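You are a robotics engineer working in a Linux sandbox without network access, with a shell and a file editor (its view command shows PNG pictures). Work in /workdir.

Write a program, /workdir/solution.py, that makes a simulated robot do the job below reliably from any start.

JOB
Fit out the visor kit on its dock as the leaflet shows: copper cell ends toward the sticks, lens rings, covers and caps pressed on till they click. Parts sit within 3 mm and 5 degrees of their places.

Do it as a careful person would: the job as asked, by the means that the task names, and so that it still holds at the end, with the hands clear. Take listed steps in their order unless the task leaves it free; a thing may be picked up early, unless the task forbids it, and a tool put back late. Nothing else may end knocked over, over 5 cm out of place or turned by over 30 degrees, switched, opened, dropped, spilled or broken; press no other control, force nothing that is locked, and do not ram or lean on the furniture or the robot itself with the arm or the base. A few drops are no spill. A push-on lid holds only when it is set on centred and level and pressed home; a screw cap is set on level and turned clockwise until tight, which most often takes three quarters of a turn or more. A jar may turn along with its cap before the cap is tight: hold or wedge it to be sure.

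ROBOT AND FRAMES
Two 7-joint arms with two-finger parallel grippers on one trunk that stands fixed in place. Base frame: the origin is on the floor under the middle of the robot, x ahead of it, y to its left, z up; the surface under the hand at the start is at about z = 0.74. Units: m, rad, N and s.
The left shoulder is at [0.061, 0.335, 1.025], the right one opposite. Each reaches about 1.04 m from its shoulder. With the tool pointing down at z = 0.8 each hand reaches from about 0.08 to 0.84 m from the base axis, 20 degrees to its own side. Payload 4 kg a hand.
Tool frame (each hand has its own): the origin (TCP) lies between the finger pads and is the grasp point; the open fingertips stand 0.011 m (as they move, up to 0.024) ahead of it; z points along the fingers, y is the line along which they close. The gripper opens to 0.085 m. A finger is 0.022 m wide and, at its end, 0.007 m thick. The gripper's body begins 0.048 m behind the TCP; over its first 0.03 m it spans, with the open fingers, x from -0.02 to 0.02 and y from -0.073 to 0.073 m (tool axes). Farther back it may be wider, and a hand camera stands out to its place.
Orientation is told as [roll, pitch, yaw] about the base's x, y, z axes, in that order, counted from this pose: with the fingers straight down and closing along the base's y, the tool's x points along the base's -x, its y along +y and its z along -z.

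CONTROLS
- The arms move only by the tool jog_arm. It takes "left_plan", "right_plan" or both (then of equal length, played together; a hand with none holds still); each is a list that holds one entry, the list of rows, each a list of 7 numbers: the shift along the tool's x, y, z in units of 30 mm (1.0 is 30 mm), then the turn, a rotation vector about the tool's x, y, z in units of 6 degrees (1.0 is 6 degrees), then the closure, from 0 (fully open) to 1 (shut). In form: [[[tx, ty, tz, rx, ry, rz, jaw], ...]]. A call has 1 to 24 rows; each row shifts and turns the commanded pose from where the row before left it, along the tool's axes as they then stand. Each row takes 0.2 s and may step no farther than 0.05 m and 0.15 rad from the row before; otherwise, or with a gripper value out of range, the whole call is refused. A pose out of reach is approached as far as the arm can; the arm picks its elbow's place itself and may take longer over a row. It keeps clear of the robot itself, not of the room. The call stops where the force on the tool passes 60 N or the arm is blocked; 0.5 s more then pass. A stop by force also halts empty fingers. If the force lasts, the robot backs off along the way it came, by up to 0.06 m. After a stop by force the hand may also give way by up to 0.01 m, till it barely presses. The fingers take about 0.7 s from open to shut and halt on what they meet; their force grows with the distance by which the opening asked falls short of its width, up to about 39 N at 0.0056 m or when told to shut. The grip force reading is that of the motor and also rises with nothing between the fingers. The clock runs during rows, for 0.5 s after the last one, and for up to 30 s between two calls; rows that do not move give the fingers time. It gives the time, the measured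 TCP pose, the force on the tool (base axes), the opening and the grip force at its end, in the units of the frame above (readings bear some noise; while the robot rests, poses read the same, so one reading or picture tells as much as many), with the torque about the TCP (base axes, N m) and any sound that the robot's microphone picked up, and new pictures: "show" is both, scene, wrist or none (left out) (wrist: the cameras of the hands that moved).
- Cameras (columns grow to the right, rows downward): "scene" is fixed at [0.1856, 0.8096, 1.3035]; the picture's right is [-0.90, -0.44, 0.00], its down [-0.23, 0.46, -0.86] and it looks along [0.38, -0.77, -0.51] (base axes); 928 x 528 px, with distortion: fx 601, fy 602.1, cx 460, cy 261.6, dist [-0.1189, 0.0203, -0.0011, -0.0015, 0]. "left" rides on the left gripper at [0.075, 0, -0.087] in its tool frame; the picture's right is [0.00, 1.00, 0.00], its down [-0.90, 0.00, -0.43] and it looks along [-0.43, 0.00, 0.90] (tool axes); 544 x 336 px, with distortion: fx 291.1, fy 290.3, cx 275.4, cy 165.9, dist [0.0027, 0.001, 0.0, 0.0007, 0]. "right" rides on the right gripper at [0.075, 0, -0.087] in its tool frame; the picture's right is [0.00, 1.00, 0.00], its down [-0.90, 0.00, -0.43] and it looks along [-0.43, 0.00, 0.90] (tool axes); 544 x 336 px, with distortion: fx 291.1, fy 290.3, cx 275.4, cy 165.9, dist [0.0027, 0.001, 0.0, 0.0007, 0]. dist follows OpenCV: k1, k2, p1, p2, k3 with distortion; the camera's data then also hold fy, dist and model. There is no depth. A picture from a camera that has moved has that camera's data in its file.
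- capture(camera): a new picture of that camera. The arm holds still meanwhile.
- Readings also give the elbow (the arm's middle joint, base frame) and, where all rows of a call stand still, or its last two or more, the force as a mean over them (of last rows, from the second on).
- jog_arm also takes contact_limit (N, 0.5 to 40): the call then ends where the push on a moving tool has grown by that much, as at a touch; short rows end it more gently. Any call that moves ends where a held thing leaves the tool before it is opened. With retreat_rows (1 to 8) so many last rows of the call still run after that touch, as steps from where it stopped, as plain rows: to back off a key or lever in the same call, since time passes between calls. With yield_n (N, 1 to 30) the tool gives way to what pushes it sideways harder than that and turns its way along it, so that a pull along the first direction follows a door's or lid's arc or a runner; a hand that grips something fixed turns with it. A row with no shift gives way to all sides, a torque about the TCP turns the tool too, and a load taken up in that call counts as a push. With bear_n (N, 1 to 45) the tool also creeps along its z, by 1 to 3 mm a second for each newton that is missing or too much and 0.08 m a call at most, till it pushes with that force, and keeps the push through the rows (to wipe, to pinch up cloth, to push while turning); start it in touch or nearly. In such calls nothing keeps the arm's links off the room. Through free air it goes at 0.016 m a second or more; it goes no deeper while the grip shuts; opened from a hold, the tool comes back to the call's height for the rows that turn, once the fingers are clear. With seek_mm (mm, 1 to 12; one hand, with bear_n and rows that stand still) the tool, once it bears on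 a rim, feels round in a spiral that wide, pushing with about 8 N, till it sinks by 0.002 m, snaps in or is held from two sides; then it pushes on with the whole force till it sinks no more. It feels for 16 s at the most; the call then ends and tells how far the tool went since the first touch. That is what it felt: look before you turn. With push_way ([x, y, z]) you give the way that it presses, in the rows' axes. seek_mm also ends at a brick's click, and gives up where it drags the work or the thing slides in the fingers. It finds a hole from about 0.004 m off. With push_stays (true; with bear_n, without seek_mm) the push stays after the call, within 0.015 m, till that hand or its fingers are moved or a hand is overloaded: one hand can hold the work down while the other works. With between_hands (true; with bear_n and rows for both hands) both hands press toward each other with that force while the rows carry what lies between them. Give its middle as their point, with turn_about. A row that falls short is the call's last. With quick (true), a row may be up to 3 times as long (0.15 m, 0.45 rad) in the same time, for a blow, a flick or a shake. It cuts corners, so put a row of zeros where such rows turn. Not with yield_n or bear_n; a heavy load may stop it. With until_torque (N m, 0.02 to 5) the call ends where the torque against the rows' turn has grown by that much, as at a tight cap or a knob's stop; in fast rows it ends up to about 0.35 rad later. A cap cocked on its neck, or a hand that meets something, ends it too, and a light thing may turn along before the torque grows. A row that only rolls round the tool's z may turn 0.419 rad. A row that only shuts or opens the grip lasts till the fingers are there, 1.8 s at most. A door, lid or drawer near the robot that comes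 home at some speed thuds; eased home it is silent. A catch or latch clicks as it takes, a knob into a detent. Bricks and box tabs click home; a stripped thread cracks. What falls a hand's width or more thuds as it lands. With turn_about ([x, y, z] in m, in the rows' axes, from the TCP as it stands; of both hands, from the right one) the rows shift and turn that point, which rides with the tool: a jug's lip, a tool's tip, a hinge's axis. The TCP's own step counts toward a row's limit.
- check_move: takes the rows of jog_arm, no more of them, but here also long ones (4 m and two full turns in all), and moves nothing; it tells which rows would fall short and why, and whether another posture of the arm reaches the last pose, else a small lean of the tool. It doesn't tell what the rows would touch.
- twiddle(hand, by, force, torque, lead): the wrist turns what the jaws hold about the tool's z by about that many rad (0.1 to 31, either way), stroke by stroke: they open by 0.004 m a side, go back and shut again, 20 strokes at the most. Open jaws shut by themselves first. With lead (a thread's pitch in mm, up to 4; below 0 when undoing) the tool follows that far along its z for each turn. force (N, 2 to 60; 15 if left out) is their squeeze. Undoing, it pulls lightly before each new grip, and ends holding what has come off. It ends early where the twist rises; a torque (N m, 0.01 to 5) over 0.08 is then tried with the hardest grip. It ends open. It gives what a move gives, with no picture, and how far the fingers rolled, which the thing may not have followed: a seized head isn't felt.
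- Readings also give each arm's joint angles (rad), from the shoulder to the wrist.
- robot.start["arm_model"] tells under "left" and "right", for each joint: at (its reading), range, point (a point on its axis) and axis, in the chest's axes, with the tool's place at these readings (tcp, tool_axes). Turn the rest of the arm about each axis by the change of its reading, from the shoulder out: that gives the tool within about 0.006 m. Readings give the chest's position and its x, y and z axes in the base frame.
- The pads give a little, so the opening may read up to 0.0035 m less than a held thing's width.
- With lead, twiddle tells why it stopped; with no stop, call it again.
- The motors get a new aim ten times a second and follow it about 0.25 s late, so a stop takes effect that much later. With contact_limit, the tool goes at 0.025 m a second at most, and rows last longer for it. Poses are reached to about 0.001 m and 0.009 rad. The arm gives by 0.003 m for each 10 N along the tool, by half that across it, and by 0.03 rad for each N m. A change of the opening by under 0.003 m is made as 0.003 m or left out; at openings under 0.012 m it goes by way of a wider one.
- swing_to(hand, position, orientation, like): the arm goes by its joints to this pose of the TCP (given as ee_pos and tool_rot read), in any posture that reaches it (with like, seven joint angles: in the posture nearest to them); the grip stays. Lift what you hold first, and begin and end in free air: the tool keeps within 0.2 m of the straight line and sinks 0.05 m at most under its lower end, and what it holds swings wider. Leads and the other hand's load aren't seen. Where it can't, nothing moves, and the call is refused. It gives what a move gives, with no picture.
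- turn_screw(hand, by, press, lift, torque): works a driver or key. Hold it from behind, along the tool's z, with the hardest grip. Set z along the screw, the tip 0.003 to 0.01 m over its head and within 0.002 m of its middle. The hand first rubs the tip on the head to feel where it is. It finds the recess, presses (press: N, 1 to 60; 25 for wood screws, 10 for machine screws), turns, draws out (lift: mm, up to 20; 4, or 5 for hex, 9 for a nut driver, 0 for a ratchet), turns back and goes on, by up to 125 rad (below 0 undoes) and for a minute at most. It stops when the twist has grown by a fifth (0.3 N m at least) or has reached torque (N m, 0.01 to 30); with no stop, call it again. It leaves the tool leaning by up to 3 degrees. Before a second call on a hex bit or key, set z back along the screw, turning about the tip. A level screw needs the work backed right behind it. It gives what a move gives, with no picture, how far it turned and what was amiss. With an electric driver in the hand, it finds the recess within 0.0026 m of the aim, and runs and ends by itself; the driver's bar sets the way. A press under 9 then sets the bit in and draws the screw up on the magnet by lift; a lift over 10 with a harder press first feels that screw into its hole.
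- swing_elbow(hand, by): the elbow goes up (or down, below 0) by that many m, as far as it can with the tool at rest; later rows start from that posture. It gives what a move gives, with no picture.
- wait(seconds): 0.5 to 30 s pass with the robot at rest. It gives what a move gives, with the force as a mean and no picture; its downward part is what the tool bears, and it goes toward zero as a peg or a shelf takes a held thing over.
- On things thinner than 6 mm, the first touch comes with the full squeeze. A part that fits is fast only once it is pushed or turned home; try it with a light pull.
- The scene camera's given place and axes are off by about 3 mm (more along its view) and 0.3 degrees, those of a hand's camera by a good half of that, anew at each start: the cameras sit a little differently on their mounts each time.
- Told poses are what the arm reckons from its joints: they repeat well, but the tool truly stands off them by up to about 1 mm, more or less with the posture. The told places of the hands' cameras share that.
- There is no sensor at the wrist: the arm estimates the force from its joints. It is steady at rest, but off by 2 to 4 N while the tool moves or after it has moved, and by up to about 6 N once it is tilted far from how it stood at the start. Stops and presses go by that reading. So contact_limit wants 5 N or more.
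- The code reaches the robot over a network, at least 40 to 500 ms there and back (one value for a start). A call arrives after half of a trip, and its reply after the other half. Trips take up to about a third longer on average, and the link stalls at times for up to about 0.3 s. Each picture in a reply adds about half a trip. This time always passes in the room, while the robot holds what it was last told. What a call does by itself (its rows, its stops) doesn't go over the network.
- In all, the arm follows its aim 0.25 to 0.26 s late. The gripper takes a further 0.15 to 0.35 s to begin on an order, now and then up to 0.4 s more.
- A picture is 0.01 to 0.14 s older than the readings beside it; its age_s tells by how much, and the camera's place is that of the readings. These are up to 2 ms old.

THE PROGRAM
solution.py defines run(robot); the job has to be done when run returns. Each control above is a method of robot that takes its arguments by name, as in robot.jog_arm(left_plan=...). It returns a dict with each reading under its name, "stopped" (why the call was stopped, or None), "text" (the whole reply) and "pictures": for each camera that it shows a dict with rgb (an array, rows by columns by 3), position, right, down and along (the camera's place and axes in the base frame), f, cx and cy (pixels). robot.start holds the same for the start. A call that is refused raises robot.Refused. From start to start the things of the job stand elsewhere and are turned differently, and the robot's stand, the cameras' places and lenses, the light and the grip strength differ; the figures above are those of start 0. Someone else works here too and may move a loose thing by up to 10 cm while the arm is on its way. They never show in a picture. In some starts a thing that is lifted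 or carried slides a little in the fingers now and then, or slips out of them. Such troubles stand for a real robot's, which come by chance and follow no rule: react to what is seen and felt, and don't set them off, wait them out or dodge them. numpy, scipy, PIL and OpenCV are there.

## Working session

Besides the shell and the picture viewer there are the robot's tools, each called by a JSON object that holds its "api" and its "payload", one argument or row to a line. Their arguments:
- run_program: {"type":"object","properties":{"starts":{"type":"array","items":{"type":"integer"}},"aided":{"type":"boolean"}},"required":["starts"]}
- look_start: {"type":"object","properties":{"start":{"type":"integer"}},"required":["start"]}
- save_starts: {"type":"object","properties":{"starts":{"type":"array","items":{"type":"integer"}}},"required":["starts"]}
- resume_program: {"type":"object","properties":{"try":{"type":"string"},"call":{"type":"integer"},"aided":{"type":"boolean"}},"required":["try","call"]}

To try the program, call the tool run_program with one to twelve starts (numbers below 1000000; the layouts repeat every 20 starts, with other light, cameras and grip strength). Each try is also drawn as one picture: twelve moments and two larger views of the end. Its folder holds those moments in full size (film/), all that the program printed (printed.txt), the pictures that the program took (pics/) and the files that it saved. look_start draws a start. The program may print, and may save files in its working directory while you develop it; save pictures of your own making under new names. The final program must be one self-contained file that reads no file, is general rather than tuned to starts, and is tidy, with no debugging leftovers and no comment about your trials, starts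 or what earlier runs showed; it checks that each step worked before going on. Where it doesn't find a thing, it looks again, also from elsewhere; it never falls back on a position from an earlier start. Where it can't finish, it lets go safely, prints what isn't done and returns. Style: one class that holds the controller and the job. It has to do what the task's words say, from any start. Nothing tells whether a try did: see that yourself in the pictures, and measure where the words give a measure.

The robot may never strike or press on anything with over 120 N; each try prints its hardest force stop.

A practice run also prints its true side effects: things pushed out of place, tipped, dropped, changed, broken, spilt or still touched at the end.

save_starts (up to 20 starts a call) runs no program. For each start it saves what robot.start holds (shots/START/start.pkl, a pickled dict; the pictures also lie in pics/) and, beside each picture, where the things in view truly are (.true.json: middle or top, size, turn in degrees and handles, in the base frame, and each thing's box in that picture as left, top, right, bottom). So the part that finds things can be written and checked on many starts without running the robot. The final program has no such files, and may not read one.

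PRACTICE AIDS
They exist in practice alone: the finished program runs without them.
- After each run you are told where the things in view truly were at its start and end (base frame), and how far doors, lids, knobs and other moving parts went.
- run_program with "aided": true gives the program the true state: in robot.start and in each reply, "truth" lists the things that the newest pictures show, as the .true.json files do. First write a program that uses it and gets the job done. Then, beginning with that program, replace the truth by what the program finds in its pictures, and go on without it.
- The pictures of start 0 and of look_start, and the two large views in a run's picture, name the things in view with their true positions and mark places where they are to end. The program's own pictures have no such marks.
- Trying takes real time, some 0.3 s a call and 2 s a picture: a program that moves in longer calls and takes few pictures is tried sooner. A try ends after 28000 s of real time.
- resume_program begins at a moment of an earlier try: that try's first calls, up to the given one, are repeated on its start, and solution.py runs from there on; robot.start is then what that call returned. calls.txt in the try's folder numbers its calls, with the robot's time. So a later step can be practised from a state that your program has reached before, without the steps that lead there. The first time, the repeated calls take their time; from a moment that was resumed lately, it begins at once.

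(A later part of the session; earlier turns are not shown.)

```bash
cd /workdir && cat src/a_head.py src/b_models.py src/c_geo.py
```

```text
"""Fits out the visor kit on its dock.

Every part has a small solid model. The models are found in the hand cameras' pictures, fitted
to the edges seen there, and used to plan grips that touch nothing else.
"""
from collections import Counter
from functools import lru_cache
from itertools import product
from types import SimpleNamespace as Record

import cv2
import numpy as np
from scipy.spatial import ConvexHull
from scipy.spatial.transform import Rotation

MM = 0.001
UP = np.array([0.0, 0.0, 1.0])
TABLE_TOP = 0.74
WIDE_OPEN = 0.0853
HANDS = {"left": 1, "right": -1}
OTHER_HAND = {"left": "right", "right": "left"}
SHOULDERS = {hand: np.array([0.06, 0.33 * side, 1.025]) for hand, side in HANDS.items()}
WRIST_TO_TOOL = 0.3095
ELBOW_RADIUS = 0.065
JOINT_LOWS = np.array([-2, -0.1, -1, 0.25, -1.9, 0.3, -2.75])
JOINT_HIGHS = np.array([2, 2, 1, 2.38, 1.9, 1.92, 2.75])
POINTING_DOWN = np.diag([-1.0, 1.0, -1.0])

# A model is a list of upright prisms, in mm from the middle of the thing's foot: (role, colour,
# x, y, half width, half length, corner radius, bottom, top, chamfer below, chamfer above).
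SOLID, POCKET, MARK, PAINT = 1, -1, 0, 2
BAYS = ((0, 22, 89.3, 47.1), (0, -53, 36, 11), (-130, 0, 21.2, 66.2), (130, 0, 21.2, 66.2))
PRISMS = {
    "board": [(SOLID, "wood", 0, 0, 370, 150, 0, 0, 9, 0, 0),
              *[(SOLID, "wood", x + side, y, half, 3, 0, 9, top, 0, 0) for x in (-325, 325) for y in (-1.6, -37.6)
                for side, half, top in ((0, 11, 13.9), (-9.25, 1.75, 20.5), (9.25, 1.75, 20.5))]],
    "dock": [(SOLID, "dark", 0, 0, 164.8, 78, 0, 0, 23, 1.3, 0),
             *[(POCKET, "dark", *bay, 0, 13, 23, 0, 0) for bay in BAYS],
             *[(MARK, "gold", x + d, y, 1.9, 1.9, 1.9, 13.8, 13.8, 0, 0) for x, y, _, _ in BAYS for d in (-6, 6)]],
    "visor": [(SOLID, "white", 0, 0, 88.1, 46.1, 22.5, 0, 54.3, 7, 0),
              (POCKET, "grey", 0, 0, 84.3, 42.4, 18.6, 45, 54.3, 0, 0),
              *[(SOLID, "dark", x, 2, 23.8, 23.8, 23.8, 46.4, 47, 0, 0) for x in (-32, 32)],
              *[(SOLID, "dark", x, 2, 20, 20, 20, 47, 56, 0, 0) for x in (-32, 32)],
              (PAINT, "orange", 0, -27, 7, 7, 7, 45, 45, 0, 0)],
    "pad": [(SOLID, "dark", 0, 0, 88, 46, 22.6, 8, 25.5, 0, 3.6),
            (SOLID, "dark", 0, 0, 83.3, 41.8, 17.2, 0, 8, 0, 0),
            (POCKET, "dark", 0, 0, 73.1, 31.2, 7.2, 0, 25.5, 0, 2.5),
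            (MARK, "orange", 0, -38.4, 15, 7.4, 0, 25.2, 25.2, 0, 0),
            (PAINT, "orange", 0, -45, 14, 1, 0, 12, 24, 0, 0)],
    "wand": [(SOLID, "white", 0, 0, 19.85, 64.8, 8.1, 0, 20.1, 3.8, 0.3),
             (SOLID, "dark", 0, -28, 10.6, 28.8, 4, 21, 25.6, 0, 2),
             (POCKET, "dark", 0, -28, 8.7, 26.7, 0, 7.5, 25.6, 0, 0),
             (MARK, "dark", 0, 42, 8.8, 8.8, 8.8, 20.9, 20.9, 0, 0),
             *[(MARK, "dark", x, 18, 3.8, 3.8, 3.8, 20.9, 20.9, 0, 0) for x in (-8, 8)],
             (SOLID, "steel", 0, 42, 2.9, 2.9, 2.9, 22, 30.5, 0, 0)],
    "cell": [(SOLID, "green", 0, 0, 6.8, 6.8, 6.8, 0, 32.7, 0, 0),
             (SOLID, "orange", 0, 0, 6.9, 6.9, 6.9, 32.7, 48.6, 0, 0)],
    "cover": [(SOLID, "grey", 0, 0, 13.9, 32, 5.2, 0, 11.9, 0, 1.2),
              (MARK, "grey", 0, 0, 12.8, 30.9, 4.1, 11.8, 11.8, 0, 0),
              (MARK, "grey", 0, 0, 13.9, 32, 5.2, 10.7, 10.7, 0, 0),
              (POCKET, "grey", 0, 0, 11.4, 29.5, 2.7, 0, 9.5, 0, 0)],
    "cap": [(SOLID, "teal", 0, 0, 9.25, 9.25, 9.25, 0, 13.5, 0.7, 1.45),
            (MARK, "teal", 0, 0, 7.8, 7.8, 7.8, 13.5, 13.5, 0, 0),
            (POCKET, "teal", 0, 0, 3.2, 3.2, 3.2, 0, 10, 0, 0)],
    "ring": [(SOLID, "tint", 0, 0, 24.4, 24.4, 24.4, 0, 13.5, 0, 0.9),
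             (POCKET, "glass", 0, 0, 17.3, 17.3, 17.3, 0, 13.5, 0, 0),
             (POCKET, "glass", 0, 0, 20.4, 20.4, 20.4, 0, 10.5, 0, 0)],
    "pack": [(SOLID, "yellow", 0, 0, 34.9, 10, 4.2, 0, 48.5, 3, 1.5),
             *[(MARK, "dot", x, 0, 1.3, 1.3, 1.3, 48.7, 48.7, 0, 0) for x in (-12, -4, 4, 12)]],
    "jaws": [(SOLID, "dark", 0, 18.6, 10.9, 30, 5.1, *z, 0.01, 0.01) for z in ((42.62, 49.27), (-49.27, -42.62))],
    "slab": [(SOLID, "grey", 0, 0, 2000, 2000, 0, -500, 0, 0, 0)],
    "leaflet": [(SOLID, "grey", 0, 40, 265, 40, 0, 0, 310, 0, 0)],
    "hand": [(SOLID, "dark", 20, 0, 90, 75, 40, -20, 450, 0, 0)],
}
ROUND = ("cell", "cap", "ring")

# How a colour shows, as the logarithms of red over green, blue over green and brightness over
# the picture's white: (middle, leeway).
COLOURS = {
    "blue": ((-0.58, 0.57, -0.5), (0.3, 0.25, 0.9)), "red": ((0.75, 0, -0.6), (0.4, 0.25, 0.9)),
    "teal": ((-1.05, 0.07, -0.5), (0.45, 0.22, 0.9)), "green": ((-0.68, -0.28, -0.6), (0.32, 0.2, 0.9)),
    "orange": ((0.32, -0.72, -0.4), (0.22, 0.4, 0.9)), "yellow": ((0.06, -0.83, -0.2), (0.18, 0.33, 0.9)),
    "wood": ((0.03, -0.17, -0.2), (0.16, 0.13, 0.6)), "white": ((-0.11, 0.06, 0.15), (0.2, 0.17, 0.45)),
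    "grey": ((-0.18, 0.12, -0.5), (0.2, 0.17, 0.42)), "dark": ((-0.18, 0.15, -1.25), (0.28, 0.22, 0.6)),
}

# How far a fit may shift (m) and turn (rad) a thing along the base's axes.
LOOSE = (0.005, 0.005, 0.005, 0.1, 0.1, 0.1)
LEVEL = (0.005, 0.005, 0.0003, 0.003, 0.003, 0.15)
SEATED = (0.002, 0.002, 0.001, 0.01, 0.01, 0.02)

# The same along the tool's axes, for a part that sits as it was gripped and for one that has slid.
GRIPPED = (0.002, 0.0003, 0.0006, 0.01, 0.02, 0.02)
SLID = (0.0005, 0.0003, 0.004, 0.02, 0.1, 0.03)

# How things may lie, as turns in degrees: the ways to expect, and those left by a fall.
FLAT, OVER, ON_SIDE, ON_END = (0, 0, 0), (180, 0, 0), (-90, 0, 0), (0, 90, 0)
USUAL = {"cell": [ON_SIDE], "cap": [FLAT, ON_SIDE, OVER], "pack": [FLAT, ON_SIDE, ON_END]}
FALLEN = {"cell": [FLAT, OVER], "ring": [OVER, ON_SIDE], "cover": [OVER, ON_END], "pad": [OVER],
          "wand": [ON_END, (0, -90, 0), OVER]}
LEANING = [tuple(np.multiply(axis, angle)) for axis in ((1, 0, 0), (0, 1, 0)) for angle in (45, -45, 135, -135)]
ATTITUDES = [FLAT, OVER, ON_SIDE, ON_END, (90, 0, 0), (0, -90, 0), *LEANING]

# By how many degrees a part may be tipped and set down; it falls the rest of the way by itself.
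TIPPING = {"pack": (90, 82), "pad": (112, 105), "other": (90, 82, 72, 62, 53)}

# By how many degrees a part that can only be gripped by its top and foot is leant, to topple onto its foot.
TOPPLING = 36

# Dark spots that tell a part's ends apart: their places in mm, and which way their face looks.
SPOTS = {"cap": ([(0, 0, 0)], -1), "pack": ([(x, 0, 48.5) for x in (-12, -4, 4, 12)], 1)}

# The least score of a match that is worth a closer look, that counts as a find, and that needs no further search.
FAINT, FOUND, SURE = 0.2, 0.3, 0.55

# How many moves and retries one step of the leaflet may take.
ATTEMPTS = 16

# Rounds of pictures over the table: (lean of the tool, the camera's x, its y for the left hand and the right).
SWEEPS = [(0.4, (0.52, 0.72), (0.1, 0.36), (-0.09, -0.31)),
          (0.3, (0.44, 0.64), (0.2, 0.46), (0.0, -0.24)),
          (0.55, (0.58, 0.76), (0.0, 0.28), (-0.17, -0.34))]

# Where a part is gripped as it normally lies, in mm: (x, y, height of the fingertips,
# direction of closing in degrees, width, how much that grip is disliked).
GRIPS = {
    "visor": [(x, 2, 48.3, 0, 40, 0) for x in (-32, 32)],
    "pad": [(0, -38.5, 12, 90, 15, 0), (0, 38.5, 12, 90, 15, 0), (80.5, 0, 11, 0, 15, 0.6), (-80.5, 0, 11, 0, 15, 0.6)],
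    "wand": [(0, y, 12, 0, 40, abs(y) / 100) for y in (-10, -25, -38, -50)] + [(0, -14, 21, 0, 21, 4)],
    "cell": [(0, y, 4.2, 0, 14, abs(y) / 25) for y in (0, -7, 7, -14, 14)]
            + [(x, 0, 2, 90, 49, 1.5 + abs(x) / 5) for x in (0, -6, 6)],
    "cover": [(0, y, 2.5, 0, 28, abs(y) / 25) for y in (0, -7, 7, -14, 14)] + [(0, 0, 2.5, 90, 64, 1)],
    "cap": [(side * np.sin(np.radians(angle)), -side * np.cos(np.radians(angle)), 3, angle, 19, abs(side) / 4)
            for angle in range(0, 180, 15) for side in (0, -4, 4)],
    "ring": [(0, 0, 3, angle, 49, 0) for angle in range(0, 180, 15)],
    "pack": [(x, 0, z, 90, 20, abs(x) / 30 + (z - 30) / 20) for x in (0, -12, 12) for z in (30, 37)]
            + [(0, 0, 28, 0, 70, 0.4)],
}

# The leaflet's steps: (part, the kind of thing that takes it, the seats on that in mm,
# how deep it goes in, whether it clicks).
STEPS = [
    ("visor", "dock", [(0, 22, 13.5)], 10, False),
    ("blue ring", "visor", [(-32, 2, 49.2)], 8, True),
    ("red ring", "visor", [(32, 2, 49.2)], 8, True),
    ("pad", "visor", [(0, 0, 46.3)], 10, False),
    ("wand", "dock", [(-130, 0, 13.5), (130, 0, 13.5)], 10, False),
    ("cell", "wand", [(0, -28, 19.4)], 12, False),
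    ("cover", "wand", [(0, -28, 20.2)], 6, True),
    ("cap", "wand", [(0, 42, 23.4)], 7, True),
    ("pack", "dock", [(0, -53, 13.5)], 10, False),
]


def unit(v):
    return v / np.maximum(np.linalg.norm(v, axis=-1, keepdims=True), 1e-12)


def turn(vector):
    return Rotation.from_rotvec(vector).as_matrix()


def turn_vector(matrix):
    return Rotation.from_matrix(matrix[:3, :3]).as_rotvec()


def frame(position=(0, 0, 0), axes=np.eye(3)):
    pose = np.eye(4)
    pose[:3, :3], pose[:3, 3] = axes[:3, :3], position
    return pose


def inverse(pose):
    return frame(-pose[:3, 3] @ pose[:3, :3], pose.T)


def carry(pose, points):
    return points @ pose[:3, :3].T + pose[:3, 3]


def outline(half_x, half_y, radius, spacing):
    """Evenly spaced points of a rounded rectangle, and their outward normals."""
    angles = np.radians(np.repeat(np.arange(4) * 90, 16) + np.tile(np.linspace(0, 90, 16), 4))
    normals = np.c_[np.cos(angles), np.sin(angles)]
    corners = np.repeat([(1, 1), (-1, 1), (-1, -1), (1, -1)], 16, axis=0)
    points = corners * (half_x - radius, half_y - radius) + radius * normals
    path = np.c_[points, normals][[*range(64), 0]]
    length = np.r_[0, np.cumsum(np.linalg.norm(np.diff(path[:, :2], axis=0), axis=1) + 1e-12)]
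    count = 4 * max(2, round(length[-1] / spacing / 4))
    at = (np.arange(count) + 0.5) * length[-1] / count
    even = np.stack([np.interp(at, length, column) for column in path.T], axis=1)
    return even[:, :2], unit(even[:, 2:]), points, angles


def side_distances(prisms, points):
    """Signed distance of points to each prism's outline, seen from above."""
    x, y, half_x, half_y, radius = prisms.T[1:6]
    dx = np.abs(points[..., :1] - x) - half_x + radius
    dy = np.abs(points[..., 1:2] - y) - half_y + radius
    return np.hypot(np.maximum(dx, 0), np.maximum(dy, 0)) + np.minimum(np.maximum(dx, dy), 0) - radius


def prism_distances(prisms, points):
    """Signed distance of points to each prism."""
    low, high, foot, head = prisms.T[6:]
    side = side_distances(prisms, points)
    under, over = low - points[..., 2:], points[..., 2:] - high
    end = np.maximum(under, over)
    box = np.hypot(np.maximum(side, 0), np.maximum(end, 0)) + np.minimum(np.maximum(side, end), 0)
    return np.maximum(box, (side + np.maximum(under + foot, over + head)) * 0.707)


def model_distance(model, points):
    """Signed distance of points, given in the model's frame, to its surface."""
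    each = prism_distances(model.body, points)
    distance = each[..., 0]
    for k in range(1, len(model.body)):
        solid = model.body[k, 0] == SOLID
        distance = np.minimum(distance, each[..., k]) if solid else np.maximum(distance, -each[..., k])
    return distance


def prism_edges(prism, spacing):
    """Points on a prism's edges, as rows of place, tangent, the two faces' normals, and sharp or not."""
    role, x, y, half_x, half_y, radius, low, high, foot, head = prism
    loops = [(head, high, 90, 45), (0, high - head, 45, 0)] if head else [(0, high, 90, 0)]
    if role != MARK:
        loops += [(0, low + foot, 0, -45), (foot, low, -45, -90)] if foot else [(0, low, 0, -90 * role)]
    for inset, z, *slopes in loops:
        grow = -inset * role
        flat, out, _, _ = outline(half_x + grow, half_y + grow, max(radius + grow, 0), spacing)
        ones = np.ones((len(flat), 1))
        faces = [np.c_[out * role * np.cos(s), ones * np.sin(s)] for s in np.radians(slopes)]
        sharp = abs(slopes[0] - slopes[1]) == 90
        yield np.c_[flat + (x, y), ones * z, -out[:, 1], out[:, 0], ones * 0, *faces, ones * sharp]
    if role == SOLID:
        _, _, flat, angles = outline(half_x, half_y, radius, spacing)
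        ones = np.ones((len(flat), 1))
        limits = angles[::16].repeat(16)
        turned = [np.clip(angles + d, limits, limits + np.pi / 2) for d in np.radians([-3, 3])]
        faces = [np.c_[np.cos(a), np.sin(a), ones * 0] for a in turned]
        for z in np.arange(low + foot + spacing / 2, high - head, spacing):
            yield np.c_[flat + (x, y), ones * z, ones * UP, *faces, ones * 0]


def build_model(rows):
    prisms = np.array([(row[0], *(np.array(row[2:]) * MM)) for row in rows])
    body = prisms[np.isin(prisms[:, 0], (SOLID, POCKET))]
    low, high = body[:, 6].min(), body[:, 7].max()
    pockets = body[:, 0] == POCKET
    body[pockets, 6] -= 5 * MM * (body[pockets, 6] <= low)
    body[pockets, 7] += 5 * MM * (body[pockets, 7] >= prisms[0, 7] - 0.5 * MM)
    body[pockets, 8:] = 0
    spacing = np.clip(prisms[0, 3:5].sum() / 22, 1.5 * MM, 5 * MM)
    spacing = max(spacing, prisms[0, 3] / 40)
    edges = np.vstack([loop for prism in prisms if prism[0] != PAINT for loop in prism_edges(prism, spacing)])
    return Record(prisms=prisms, body=body, colours=[row[1] for row in rows], edges=edges, middle=UP * (low + high) / 2,
                  half=np.r_[np.max(np.abs(body[:, 1:3]) + body[:, 3:5], axis=0), (high - low) / 2])


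MODELS = {kind: build_model(rows) for kind, rows in PRISMS.items()}


def distance_to(things, points, within=0.03):
    """Each point's distance to the nearest of the things, capped."""
    nearest = np.full(len(points), within)
    for thing in things:
        local = carry(inverse(thing.pose), points)
        near = (np.abs(local - thing.model.middle) < thing.model.half + within).all(axis=1)
        if near.any():
            nearest[near] = np.minimum(nearest[near], model_distance(thing.model, local[near]))
    return nearest


def fingertip(opening):
    """How far the fingertips stand ahead of the TCP."""
    return np.sqrt(0.0575 ** 2 - (opening / 2 - 0.0057) ** 2) - 0.0327


def finger_boxes(opening):
    """Both fingers as boxes in the tool frame, (low corner, high corner) each; the pads come first."""
    y, tip = opening / 2, fingertip(opening)
    return np.array([((-x, min(y * side, (y + out) * side), tip - top), (x, max(y * side, (y + out) * side), tip - end))
                     for x, out, top, end in ((0.011, 0.0066, 0.0375, 0), (0.0075, 0.013, 0.045, 0.007),
                                              (0.0135, 0.022, 0.045, 0.034), (0.0135, 0.032, 0.07, 0.041))
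                     for side in (1, -1)])


def wire_box(low, high, spacing):
    axes = [np.linspace(a, b, int(np.ceil((b - a) / spacing)) + 1) for a, b in zip(low, high)]
    points = np.stack(np.meshgrid(*axes), axis=-1).reshape(-1, 3)
    return points[((points == low) | (points == high)).sum(axis=1) >= 2]


@lru_cache(maxsize=None)
def hand_points(opening):
    """Points on the hand in the tool frame, and the room that each should be left."""
    boxes = finger_boxes(opening)
    rim = outline(0.011, 0.01875, 0.005, 0.004)[0] + (0, fingertip(opening) - 0.01875)
    pads = [np.insert(rim, 1, y, axis=1) for y in boxes[:2, :, 1].ravel()]
    links = [wire_box(*box, 0.006) for box in boxes[2:]]
    body = [wire_box(low, high, 0.012) for low, high in np.array([
        ((-20, -68, -100), (20, 68, -52)), ((58, -25, -122), (107, 25, -77)),
        ((-56, -38, -135), (58, 38, -75)), ((-45, -45, -300), (45, 45, -135))]) * MM]
    points = np.vstack(pads + links + body)
    return points, np.interp(points[:, 2], (-0.075, -0.04), (6 * MM, 0))


def wrist_of(tool):
    return tool[:3, 3] - WRIST_TO_TOOL * tool[:3, 2]


def arm_angles(hand, tool, slack=0.0):
    """The joint angles that give a tool pose with the elbow up; None if the arm would be strained or cramped.

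    Cramped is also a wrist that could come out straight, and flip over, as the elbow wanders."""
    side, upper, lower = HANDS[hand], 0.4208, 0.3144
    x, y, z = arm = wrist_of(tool) - SHOULDERS[hand]
    bend = np.arccos(np.clip((arm @ arm - upper ** 2 - lower ** 2) / (2 * upper * lower), -1, 1))
    splay = np.arctan2(lower * np.sin(bend), upper + lower * np.cos(bend))
    heading, lean = np.arctan2(y, x), np.arctan2(np.hypot(x, y), z) - splay
    ch, sh, cf, sf = np.cos(heading), np.sin(heading), np.cos(lean + bend), np.sin(lean + bend)
    wrist = np.array([[ch * cf, sh * cf, -sf], [-sh, ch, 0], [ch * sf, sh * sf, cf]]) @ tool[:3, :3] * (-1, -1, 1)
    angles = np.array([-side * heading, lean, 0, bend, side * np.arctan2(wrist[1, 2], wrist[0, 2]),
                       np.arccos(np.clip(wrist[2, 2], -1, 1)), side * np.arctan2(wrist[2, 1], -wrist[2, 0])])
    least_kink = np.arccos(np.clip(arm @ tool[:3, 2] / np.sqrt(arm @ arm), -1, 1)) - (bend - splay)
    room = min(*(angles - JOINT_LOWS), *(JOINT_HIGHS - angles), least_kink - 0.26,
               4 * (np.hypot(*wrist_of(tool)[:2]) - 0.3))
    return angles if room > -slack else None


def between(start, end, twist=None, stride=0.04):
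    """Poses on the straight way from start to end, each within one row of the one before.

    twist tells roughly how far, and so which way round, the tool is to roll."""
    change = start[:3, :3].T @ end[:3, :3]
    swing = unit(np.cross(UP, change[:, 2])) * np.arccos(np.clip(change[2, 2], -1, 1))
    roll = turn_vector(turn(-swing) @ change)[2]
    if twist is not None:
        roll += 2 * np.pi * round((twist - roll) / (2 * np.pi))
    shift = end[:3, 3] - start[:3, 3]
    count = int(max(np.linalg.norm(shift) / stride, np.hypot(roll, np.linalg.norm(swing)) / 0.135)) + 1
    return [frame(start[:3, 3] + t * shift, start[:3, :3] @ turn(swing * t) @ turn(UP * roll * t))
            for t in np.arange(1, count + 1) / count]


def shifted(pose, shift):
    return frame(pose[:3, 3] + shift, pose)


def tilt_of(axis):
    return np.arccos(np.clip(axis[2], -1, 1))


def way_out(tool):
    """The upward direction in which fingers leave a part without brushing it."""
    return unit(UP - tool[:3, 1] * tool[2, 1])


def is_near(pose, other):
    change = inverse(pose) @ other
    return np.linalg.norm(change[:3, 3]) < 0.03 and np.linalg.norm(turn_vector(change)) < 0.6


def project(view, points):
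    """Pixel places of points of the base frame."""
    local = (points - view.pose[:3, 3]) @ view.pose[:3, :3]
    x, y = np.moveaxis(local[..., :2] / np.maximum(local[..., 2:], 0.01), -1, 0)
    k1, k2, p1, p2 = view.dist[:4]
    r2 = x * x + y * y
    radial = 1 + k1 * np.minimum(r2, 2) + k2 * np.minimum(r2, 2) ** 2
    return np.stack([x * radial + 2 * p1 * x * y + p2 * (r2 + 2 * x * x),
                     y * radial + p1 * (r2 + 2 * y * y) + 2 * p2 * x * y], axis=-1) * view.focal + view.centre


def sample(image, pixels):
    grid = pixels.astype(np.float32)
    return cv2.remap(image, grid[..., 0], grid[..., 1], cv2.INTER_LINEAR, borderMode=cv2.BORDER_REPLICATE)


def in_sight(view, points, things, margin=1.2 * MM):
    """Which points are in the picture, and hidden neither by the fingers nor by the things."""
    pixels = project(view, points)
    seen = ((pixels > 4) & (pixels < np.array(view.image.shape[1::-1]) - 5)).all(axis=-1)
    eye = view.pose[:3, 3]
    if view.fingers is not None:
        to_tool = inverse(view.tool)
        start = carry(to_tool, eye)
        rays = (carry(to_tool, points) - start)[:, None, None]
        hits = (view.fingers + np.array([[-margin], [margin]]) - start) / np.where(rays == 0, 1e-9, rays)
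        enter, leave = hits.min(axis=2).max(axis=2), hits.max(axis=2).min(axis=2)
        seen &= ~((enter < leave) & (enter < 1)).any(axis=1)
    steps = np.geomspace(2 * MM, 0.13, 20)[:, None]
    rays = points[seen, None] + unit(eye - points[seen])[:, None] * steps
    seen[seen] = distance_to(things, rays.reshape(-1, 3), 0.0).reshape(-1, len(steps)).min(axis=1) > -0.25 * MM
    return seen


def visible_edges(view, model, pose, things=()):
    """The model's edge points that should show in the view."""
    edges = model.edges
    to_eye = carry(inverse(pose), view.pose[:3, 3]) - edges[:, :3]
    first, second = ((edges[:, k:k + 3] * to_eye).sum(axis=1) > 0 for k in (6, 9))
    edges = edges[(first != second) | (first & (edges[:, 12] > 0))]
    return edges[in_sight(view, carry(pose, edges[:, :3]), [Record(model=model, pose=pose), *things, *view.load])]


def find_edges(view, points, tangents, reach):
    """Looks across each projected edge: its pixel normal, the offset of the edge seen, its strength."""
    pixels = project(view, points)
    along = unit(project(view, points + 0.2 * MM * tangents) - pixels)
    across = along[:, ::-1] * (1, -1)
    offsets = np.arange(-2 * np.ceil(reach) - 3, 2 * np.ceil(reach) + 4) / 2
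    line = pixels[:, None] + offsets[:, None] * across[:, None]
    profile = sum(sample(view.image, line + k * along[:, None]) for k in (-1.2, 0, 1.2)) / 3
    slope = np.linalg.norm(profile[:, 2:] - profile[:, :-2], axis=-1)
    before, here, after = slope[:, :-2], slope[:, 1:-1], slope[:, 2:]
    merit = np.sqrt(here) * ((here >= before) & (here > after)) * np.exp(-(offsets[2:-2] / reach) ** 2)
    best = np.arange(len(points)), merit.argmax(axis=1)
    shift = (after[best] - before[best]) / np.maximum(2 * here[best] - before[best] - after[best], 1e-6) / 4
    strength = np.clip(here[best] / (4 * view.noise + 0.03 * profile.mean(axis=(1, 2))) - 0.5, 0, 1) * (merit[best] > 0)
    return across, offsets[2:-2][best[1]] + np.clip(shift, -0.25, 0.25), strength


def edge_rows(view, pose, edges, reach, pivot):
    """How each edge's pixel offset answers to a shift and a turn about the pivot, the offsets, their weights."""
    points = carry(pose, edges[:, :3])
    across, offset, strength = find_edges(view, points, edges[:, 3:6] @ pose[:3, :3].T, reach)
    moved = project(view, points[:, None] + 0.1 * MM * np.eye(3)) - project(view, points)[:, None]
    by_shift = np.einsum("nkj,nj->nk", moved, across) / (0.1 * MM)
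    return np.c_[by_shift, np.cross(points - pivot, by_shift)], offset, strength


def fit_pose(model, pose, views, spread, reaches=(6, 4, 3, 2, 1.5, 1.5), things=(), prior=None):
    """Moves the model onto the edges seen. spread: how far it may shift and turn along the base axes.

    Returns the pose and the share of its edges that were found, each direction counting alike."""
    prior = pose if prior is None else prior
    stiffness = np.diag(1 / np.array(spread, float) ** 2)
    for count, reach in enumerate(reaches):
        if count % 2 == 0:
            shown = [(view, visible_edges(view, model, pose, things)) for view in views]
        pivot = carry(pose, model.middle)
        rows = [edge_rows(view, pose, edges, reach, pivot) for view, edges in shown if len(edges)]
        if not rows:
            return pose, 0.0
        jacobian, offset, strength = (np.concatenate(column) for column in zip(*rows))
        back = np.r_[carry(prior, model.middle) - pivot, turn_vector(prior[:3, :3] @ pose[:3, :3].T)]
        step = np.zeros(6)
        for scale in (reach, reach / 2, reach / 3):
            weight = strength / (1 + ((offset - jacobian @ step) / scale) ** 2) ** 2 / max(scale, 1) ** 2
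            step = np.linalg.solve(jacobian.T * weight @ jacobian + stiffness,
                                   jacobian.T @ (weight * offset) + stiffness @ back)
        pose = frame(pivot + step[:3], turn(step[3:])) @ frame(-pivot) @ pose
    found = strength * (np.abs(offset - jacobian @ step) < 0.9)
    ways = np.concatenate([np.abs(edges[:, 3:6]).argmax(axis=1) for _, edges in shown])
    shares = [found[ways == way].mean() for way in range(3) if np.mean(ways == way) > 0.12]
    return pose, np.prod(shares) ** (1 / len(shares))


def best_fit(fits):
    """The one of several pairs of pose and score that scores highest."""
    return max(fits, key=lambda fit: fit[1])


CAMERA_IN_TOOL = frame((0.075, 0, -0.0872), turn([0, -0.44472, 0]) @ turn([0, 0, np.pi / 2]))


def make_view(picture, opening=None, mount=CAMERA_IN_TOOL):
    """A picture with its camera; a hand's camera also with the tool's pose and the fingers."""
    raw = picture["rgb"].astype(np.float32)
    image = cv2.GaussianBlur(raw, (0, 0), 0.7)
    axes = Rotation.from_matrix(np.array([picture[k] for k in ("right", "down", "along")]).T).as_matrix()
    tool = frame(picture["position"], axes) @ inverse(CAMERA_IN_TOOL)
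    red, green, blue = np.log(image + 4).transpose(2, 0, 1)
    light = np.log(image.mean(axis=2) + 4)
    return Record(image=image, pose=tool @ mount, tool=tool, load=[],
                  shades=np.dstack([red - green, blue - green, light - np.float32(np.percentile(light, 85))]),
                  noise=0.6 * np.median(np.linalg.norm(np.diff(image, axis=1), axis=-1)),
                  focal=np.array([picture["f"], picture.get("fy", picture["f"])]),
                  centre=np.array([picture["cx"], picture["cy"]]), dist=picture.get("dist", np.zeros(5)),
                  fingers=None if opening is None else finger_boxes(opening))
```

```bash
cd /workdir && cat src/d_parts.py src/e_find.py
```

```text
def new_thing(name, pose=None):
    kind = name.split()[-1]
    return Record(name=name, kind=kind, model=MODELS[kind], pose=pose, seat=None, local=None,
                  handled=False, pressed=False, troubles=0)


def own_up(kind):
    """The part's own axis that points up once it is fitted."""
    return np.array([0.0, -1.0, 0.0]) if kind == "cell" else UP


def middle_of(thing, pose=None):
    return carry(thing.pose if pose is None else pose, thing.model.middle)


def spun(thing, pose, vector):
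    """A pose turned about the thing's middle."""
    middle = middle_of(thing, pose)
    return frame(middle, turn(vector)) @ frame(-middle) @ pose


def lies_to_roll(part, pose):
    return part.kind in ROUND and abs(pose[2, 2]) < 0.707


def unrolled(part, pose):
    """A round part on its side, rolled about its axis till its y points down."""
    if not lies_to_roll(part, pose):
        return pose
    across = unit(np.cross(pose[:3, 2], UP))
    return frame(pose[:3, 3], np.c_[across, np.cross(pose[:3, 2], across), pose[:3, 2]])


def resting_frame(part, pose):
    """The frame under the part's middle whose z is its axis nearest to the vertical; the pad only ever lies flat."""
    k = 2 if part.kind == "pad" else np.abs(pose[2, :3]).argmax()
    up = np.eye(3)[k] * np.sign(pose[2, k])
    across = np.eye(3)[int(k == 0)]
    axes = np.c_[across, np.cross(up, across), up]
    return pose @ frame(part.model.middle - up * part.model.half[k], axes)


def is_upright(part):
    return resting_frame(part, part.pose)[:3, 2] @ part.pose[:3, :3] @ own_up(part.kind) > 0.5


def levelled(part, pose, floor):
    """The pose turned till the part stands level, and set on a floor of that height."""
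    up = resting_frame(part, pose)[:3, 2]
    pose = spun(part, pose, unit(np.cross(up, UP)) * tilt_of(up))
    return shifted(pose, UP * (floor - resting_frame(part, pose)[2, 3]))


def fallen_grips(part, rest):
    """Where a part that isn't upright is gripped, in the form of GRIPS; rest is its resting frame."""
    if part.kind == "pad":
        yield from ((x, y, floor, *grip) for x, y, _, *grip in GRIPS["pad"] for floor in (4, 7))
    points = carry(inverse(rest), part.model.edges[:, :3]) / MM
    is_round, rolls = part.kind in ROUND, lies_to_roll(part, part.pose)
    floor = max(2, points[:, 2].max() / 2 - 8 if rolls else points[:, 2].max() - 18)
    for angle in range(0, 180, 15 if is_round and not rolls else 90):
        across, along = turn(UP * np.radians(angle)).T[:2]
        by_top_and_foot = abs(own_up(part.kind) @ rest[:3, :3] @ across) > 0.5
        length = np.ptp(points @ along)
        for aside in (0, -0.2, 0.2) if length > 60 else (0,):
            pinched = points[(np.abs(points @ along - aside * length) < 11) & (points[:, 2] > floor)] @ across
            if len(pinched) and 5 < np.ptp(pinched) < 75 and not (by_top_and_foot and is_round):
                x, y, _ = along * aside * length + across * (pinched.min() + pinched.max()) / 2
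                dislike = 0.7 - np.ptp(pinched) / 100 + 2 * abs(aside) + 2 * by_top_and_foot
                yield from ((x, y, floor + lift, angle, np.ptp(pinched), dislike + lift / 4) for lift in (0, 2.5))


def grips_on(part):
    """Ways to hold the part as it lies: (dislike, the tool's pose in the part's frame, width)."""
    rest = inverse(part.pose) @ resting_frame(part, part.pose)
    sites = GRIPS[part.kind] if is_upright(part) else fallen_grips(part, rest)
    is_level = part.pose[2, :3] @ own_up(part.kind) > 0.9
    pitches = (0, 10, 20, 30, 40) if is_level else (0, 10, 20, 28, 34, 41, 49, 56)
    for (x, y, floor, angle, width, dislike), flip, pitch in product(sites, (0, 180), {*pitches, *-np.array(pitches)}):
        lean = np.radians(pitch)
        axes = turn(UP * np.radians(angle + 90 + flip)) @ POINTING_DOWN @ turn([0, lean, 0])
        pinch = np.array([x, y, floor + 6 * abs(np.sin(lean)) + 6 * np.cos(lean) + 5]) * MM
        yield dislike, rest @ frame(pinch - axes[:, 2] * (fingertip(width * MM) - 0.011), axes), width * MM


def seated_poses(kind, place):
    """The poses, in its host's frame, that a part may take at a seat."""
    if kind == "cell":
        return [frame(np.array(place) * MM, turn([-np.pi / 2, 0, 0])) @ frame(-MODELS[kind].middle)]
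    step = 15 if kind in ROUND else 180 if kind in ("cover", "pack") else 360
    return [frame(np.array(place) * MM, turn(UP * np.radians(angle))) for angle in range(0, 360, step)]


def seat_error(part, pose, seat):
    """How far a pose is from a seat: the shift in the host's frame, and the angle."""
    local = inverse(seat.host.pose) @ pose
    shift = middle_of(part, local) - middle_of(part, seat.poses[0])
    if part.kind in ROUND:
        return shift, np.arccos(np.clip(local[:3, 2] @ seat.poses[0][:3, 2], -1, 1))
    return shift, min(np.linalg.norm(turn_vector(inverse(goal) @ local)) for goal in seat.poses)


def needs_pressing(seat):
    return seat.clicks or seat.name == "cell"


def lies_in(part, pose, seat):
    """Whether a part at that pose lies in the seat, so that at most a press is still needed."""
    shift, angle = seat_error(part, pose, seat)
    height, lean = (seat.depth, 10) if needs_pressing(seat) else (3 * MM, 5)
    return np.hypot(*shift[:2]) < 3 * MM and abs(shift[2]) < height and angle < np.radians(lean)


@lru_cache(maxsize=None)
def top_view(name, attitude):
    """A thing as it shows from above in an attitude: its points with their colours, and its outline."""
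    model, axes = new_thing(name).model, turn(np.radians(attitude))
    half = np.abs(axes) @ model.half
    step = max(1.5 * MM, half[:2].max() / 36)
    x, y = (np.arange(-np.ceil(h / step) - 1, np.ceil(h / step) + 2) * step for h in half[:2])
    grid = np.stack(np.meshgrid(x, y, np.linspace(half[2], -half[2], 60), indexing="ij"), axis=-1)
    inside = model_distance(model, grid @ axes + model.middle) < 0
    covered = inside.any(axis=-1)
    tops = np.take_along_axis(grid, inside.argmax(axis=-1)[..., None, None], axis=2)[:, :, 0]
    touched = prism_distances(model.prisms, tops[covered] @ axes + model.middle) < 1.2 * MM
    labels = np.array([name.split()[0] if colour == "tint" else colour for colour in model.colours])
    colours = labels[len(labels) - 1 - touched[:, ::-1].argmax(axis=1)]
    blurred = cv2.GaussianBlur(covered.astype(np.float32), (0, 0), 1, borderType=cv2.BORDER_CONSTANT)
    rim = covered & (cv2.erode(covered.astype(np.uint8), None) == 0)
    outward = unit(-np.stack(np.gradient(blurred), axis=-1)[rim])
    return Record(lying=frame(UP * half[2], axes) @ frame(-model.middle), size=half[:2].max(),
                  points=tops[covered] + UP * half[2], colours=colours, height=np.median(tops[covered, 2]) + half[2],
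                  rim=tops[rim, :2] + outward * step / 2, outward=outward)


def likeness(shades, colour):
    middle, leeway = np.array(COLOURS[colour], np.float32)
    return 1 / (1 + (((shades - middle) / leeway) ** 2).sum(axis=-1) ** 2)


def floor_height(things, points, ceiling=np.inf):
    """The height of the highest level surface under each point and under the ceiling there."""
    height, ceiling = np.full(points.shape[:-1], TABLE_TOP), np.broadcast_to(ceiling, points.shape[:-1])
    for thing in (thing for thing in things if thing.pose[2, 2] > 0.9):
        local = (points[..., :2] - thing.pose[:2, 3]) @ thing.pose[:2, :2]
        near = (np.abs(local) < thing.model.half[:2]).all(axis=-1)
        top = np.full(near.sum(), -1.0)
        for prism, inside in zip(thing.model.body, side_distances(thing.model.body, local[near]).T < 0):
            top[inside & (prism[7] >= top)] = prism[7] if prism[0] == SOLID else prism[6] if prism[6] > 0 else -1
        top += local[near] @ thing.pose[2, :2] + thing.pose[2, 3]
        height[near] = np.maximum(height[near], top * (top < ceiling[near]))
    return height


def open_pixels(view, covers):
    """A mask of the picture without its border, the fingers, their load and the covering things."""
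    mask = np.ones(view.image.shape[:2], np.uint8)
    blocks = [carry(view.tool, np.array(list(product(*box.T)))) for box in view.fingers]
    for points in blocks + [carry(load.pose, load.model.edges[:, :3]) for load in view.load]:
        cv2.fillConvexPoly(mask, cv2.convexHull(project(view, points).astype(np.int32)), 0)
    mask = cv2.erode(mask, np.ones((11, 11)), borderValue=0)
    for thing in covers:
        cv2.fillConvexPoly(mask, cv2.convexHull(project(view, carry(thing.pose, thing.model.edges[:, :3])).astype(np.int32)), 0)
    return mask.astype(np.float32)


def evidence(views, points, colours, covers=()):
    """Maps over a grid of points: the contrast in four directions, then each colour's likeness."""
    total, weights = np.zeros((4 + len(colours), *points.shape[:2]), np.float32), np.full(points.shape[:2], 1e-3)
    for view in views:
        pixels = project(view, points)
        weight = sample(open_pixels(view, covers), pixels) * unit(view.pose[:3, 3] - points)[..., 2].clip(0) ** 4
        rows, columns = np.nonzero(weight)
        if not len(rows):
            continue
        window = np.s_[rows.min():rows.max() + 1, columns.min():columns.max() + 1]
        shades = sample(view.shades, pixels[window])
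        maps = [np.linalg.norm(np.roll(shades, way, (0, 1)) - np.roll(shades, np.negative(way), (0, 1)), axis=-1)
                for way in ((1, 0), (1, 1), (0, 1), (-1, 1))]
        maps = [np.minimum(contrast / 0.3, 1) for contrast in maps] + [likeness(shades, colour) for colour in colours]
        total[:, *window] += weight[window] * maps
        weights[window] += weight[window]
    return (total / weights).astype(np.float32)


def spaced(rows, count):
    return rows[np.random.default_rng(0).permutation(len(rows))[:count]]


def telling_colours(look):
    """The colours that cover enough of a top view to be seen, with their points and weights."""
    shares = {colour: np.mean(look.colours == colour) for colour in COLOURS}
    weights = {colour: share ** 0.5 for colour, share in shares.items() if share > 0.01}
    return [(colour, look.points[look.colours == colour], weight / sum(weights.values())) for colour, weight in weights.items()]


def table_grid(step):
    return np.stack(np.meshgrid(np.arange(0.2, 1.05, step), np.arange(-0.72, 0.72, step), TABLE_TOP, indexing="ij"), axis=-1)[:, :, 0]


def likely_boards(views):
    """Poses in which the board's outline has much wood just inside it and little just outside."""
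    step = 4 * MM
    grid, size = table_grid(step), 2 * MODELS["board"].half[:2] / step
    wood = evidence(views, grid + UP * 9 * MM, ["wood"])[4] ** 2
    peaks = []
    for angle in np.arange(-12, 12, 0.6):
        kernel = np.zeros((231, 231), np.float32)
        for grow, value in ((6, -1), (0, 1), (-8, 0.1)):
            corners = cv2.boxPoints(((115, 115), tuple(size - 1 + grow), -angle))
            cv2.fillConvexPoly(kernel, np.rint(corners * 16).astype(int), value, shift=4)
        contrast = cv2.filter2D(wood, -1, kernel, borderType=cv2.BORDER_CONSTANT)
        place = grid.reshape(-1, 3)[contrast.argmax()]
        peaks.append((contrast.max(), frame(place, turn(UP * np.radians(angle - 90)))))
    return [pose for _, pose in sorted(peaks, key=lambda peak: -peak[0])[:10]]


def likely_poses(name, attitude, views, supports, covers, allowed, count):
    """The best matches of a top view on the supports, at points for which allowed holds: (score, pose) each."""
    look = top_view(name, attitude)
    step = np.clip(look.size / 14, 2 * MM, 5 * MM)
    border = int(1.5 * look.size / step) + 2
    grid = table_grid(step)
    grid[..., 2] = floor_height(supports, grid)
    tops = np.dstack([grid[..., :2], cv2.blur(grid[..., 2], (5, 5)) + look.height])
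    patches = telling_colours(look)
    maps = evidence(views, tops, [colour for colour, _, _ in patches], covers)
    maps = np.pad(maps, ((0, 0), (border, border), (border, border)))
    promising = cv2.blur(maps[4:].max(axis=0), (border, border))[border:-border, border:-border] > 0.02
    rows, columns = np.nonzero(promising & allowed(grid))
    if not len(rows):
        return []
    top, left = rows.min(), columns.min()
    grid = grid[top:rows.max() + 1, left:columns.max() + 1]

    def mean_at(layers, places):
        cells = np.rint(places / step).astype(int) + border + (top, left)
        return sum(maps[k, i:i + grid.shape[0], j:j + grid.shape[1]] for k, (i, j) in zip(layers, cells)) / len(cells)

    is_disc = new_thing(name).kind in ROUND and attitude in (FLAT, OVER)
    samples = 30 + int(look.size / step)
    outward, rim = spaced(look.outward, samples), spaced(look.rim, samples)
    best, yaws = np.zeros(grid.shape[:2]), np.zeros(grid.shape[:2])
    for yaw in [0] if is_disc else np.arange(0, 2 * np.pi, min(1.3 * step / look.size, 0.3)):
        spin = turn(UP * yaw)[:2, :2].T
        ways = np.rint((np.arctan2(outward[:, 1], outward[:, 0]) + yaw) / (np.pi / 4)).astype(int) % 4
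        colour = sum(weight * mean_at([4 + k] * samples, spaced(points, samples // 2)[:, :2] @ spin)
                     for k, (_, points, weight) in enumerate(patches))
        score = colour * (0.2 + 0.8 * mean_at(ways, rim @ spin))
        yaws[score > best] = yaw
        best = np.maximum(best, score)
    best *= allowed(grid)
    peaks = []
    for _ in range(count):
        cell = np.unravel_index(best.argmax(), best.shape)
        peaks.append((best[cell], frame(grid[cell], turn(UP * yaws[cell])) @ look.lying))
        best[np.linalg.norm(grid - grid[cell], axis=-1) < 0.7 * look.size] = 0
    return peaks


def colour_match(thing, pose, views, others):
    """How well the pictures show the thing's colours where the pose puts them."""
    pose = unrolled(thing, pose)
    attitude = max(ATTITUDES, key=lambda way: turn(np.radians(way))[2] @ pose[2, :3])
    look = top_view(thing.name, attitude)
    total = weights = 0.0
    for colour, points, weight in telling_colours(look):
        points = carry(pose @ inverse(look.lying), spaced(points, 40))
        shown = [(view, points[in_sight(view, points + UP * MM, others)]) for view in views]
        found = [likeness(sample(view.shades, project(view, seen)[None])[0], colour) for view, seen in shown if len(seen)]
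        if sum(map(len, found)) > 4:
            total, weights = total + weight * np.log(np.concatenate(found).mean() + 0.01), weights + weight
    return np.exp(total / weights) if weights else 0.0


def spot_evidence(part, pose, views):
    """How clearly the part's dark spots show where the pose puts them; below zero if they are missing."""
    places, way = SPOTS[part.kind]
    spots = np.array(places) * MM
    total = 0.0
    for view in views:
        middles, *sides = (carry(pose, spots + (0, y * MM, 0)) for y in (0, -5.5, 5.5))
        facing = way * pose[:3, 2] @ unit(view.pose[:3, 3] - middles[0])
        if facing > 0.3 and in_sight(view, middles, []).all():
            wobble = np.array(list(product((-1, 0, 1), repeat=2)))[:, None] * 1.2
            light = [sample(view.shades, project(view, points) + wobble)[..., 2] for points in (middles, *sides)]
            depth = (np.minimum(light[1], light[2]).mean(axis=0) - light[0]).mean(axis=1).max()
            total += facing * np.clip(depth - 0.12, -0.12, 0.12)
    return total


def right_way_round(part, pose, views):
    """The pose, or the pose turned end over end if the part's spots speak for that."""
    if part.kind not in SPOTS:
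        return pose
    flipped = unrolled(part, spun(part, pose, pose[:3, 0] * np.pi))
    return flipped if spot_evidence(part, flipped, views) > spot_evidence(part, pose, views) + 0.02 else pose


def settle(part, pose, floor, nudge):
    """The pose in which the part rests at that place, with its weight nudged aside; floor gives heights."""
    free = np.outer(pose[:2, 2], pose[:2, 2]) if lies_to_roll(part, pose) else np.eye(2)
    for _ in range(3):
        middle, points = middle_of(part, pose), carry(pose, part.model.edges[:, :3])
        faces = ConvexHull(np.c_[points[:, :2] - middle[:2], floor(points) - points[:, 2]]).equations
        faces = faces[faces[:, 2] >= min(0.6, faces[:, 2].max())]
        planes = -faces[:, (0, 1, 3)] / faces[:, 2:3]
        plane = planes[(planes @ (*free @ nudge, 1)).argmin()]
        along_x, along_y = free @ plane[:2]
        pose = shifted(spun(part, pose, [along_y, -along_x, 0]), UP * plane[2])
    return unrolled(part, pose)
```

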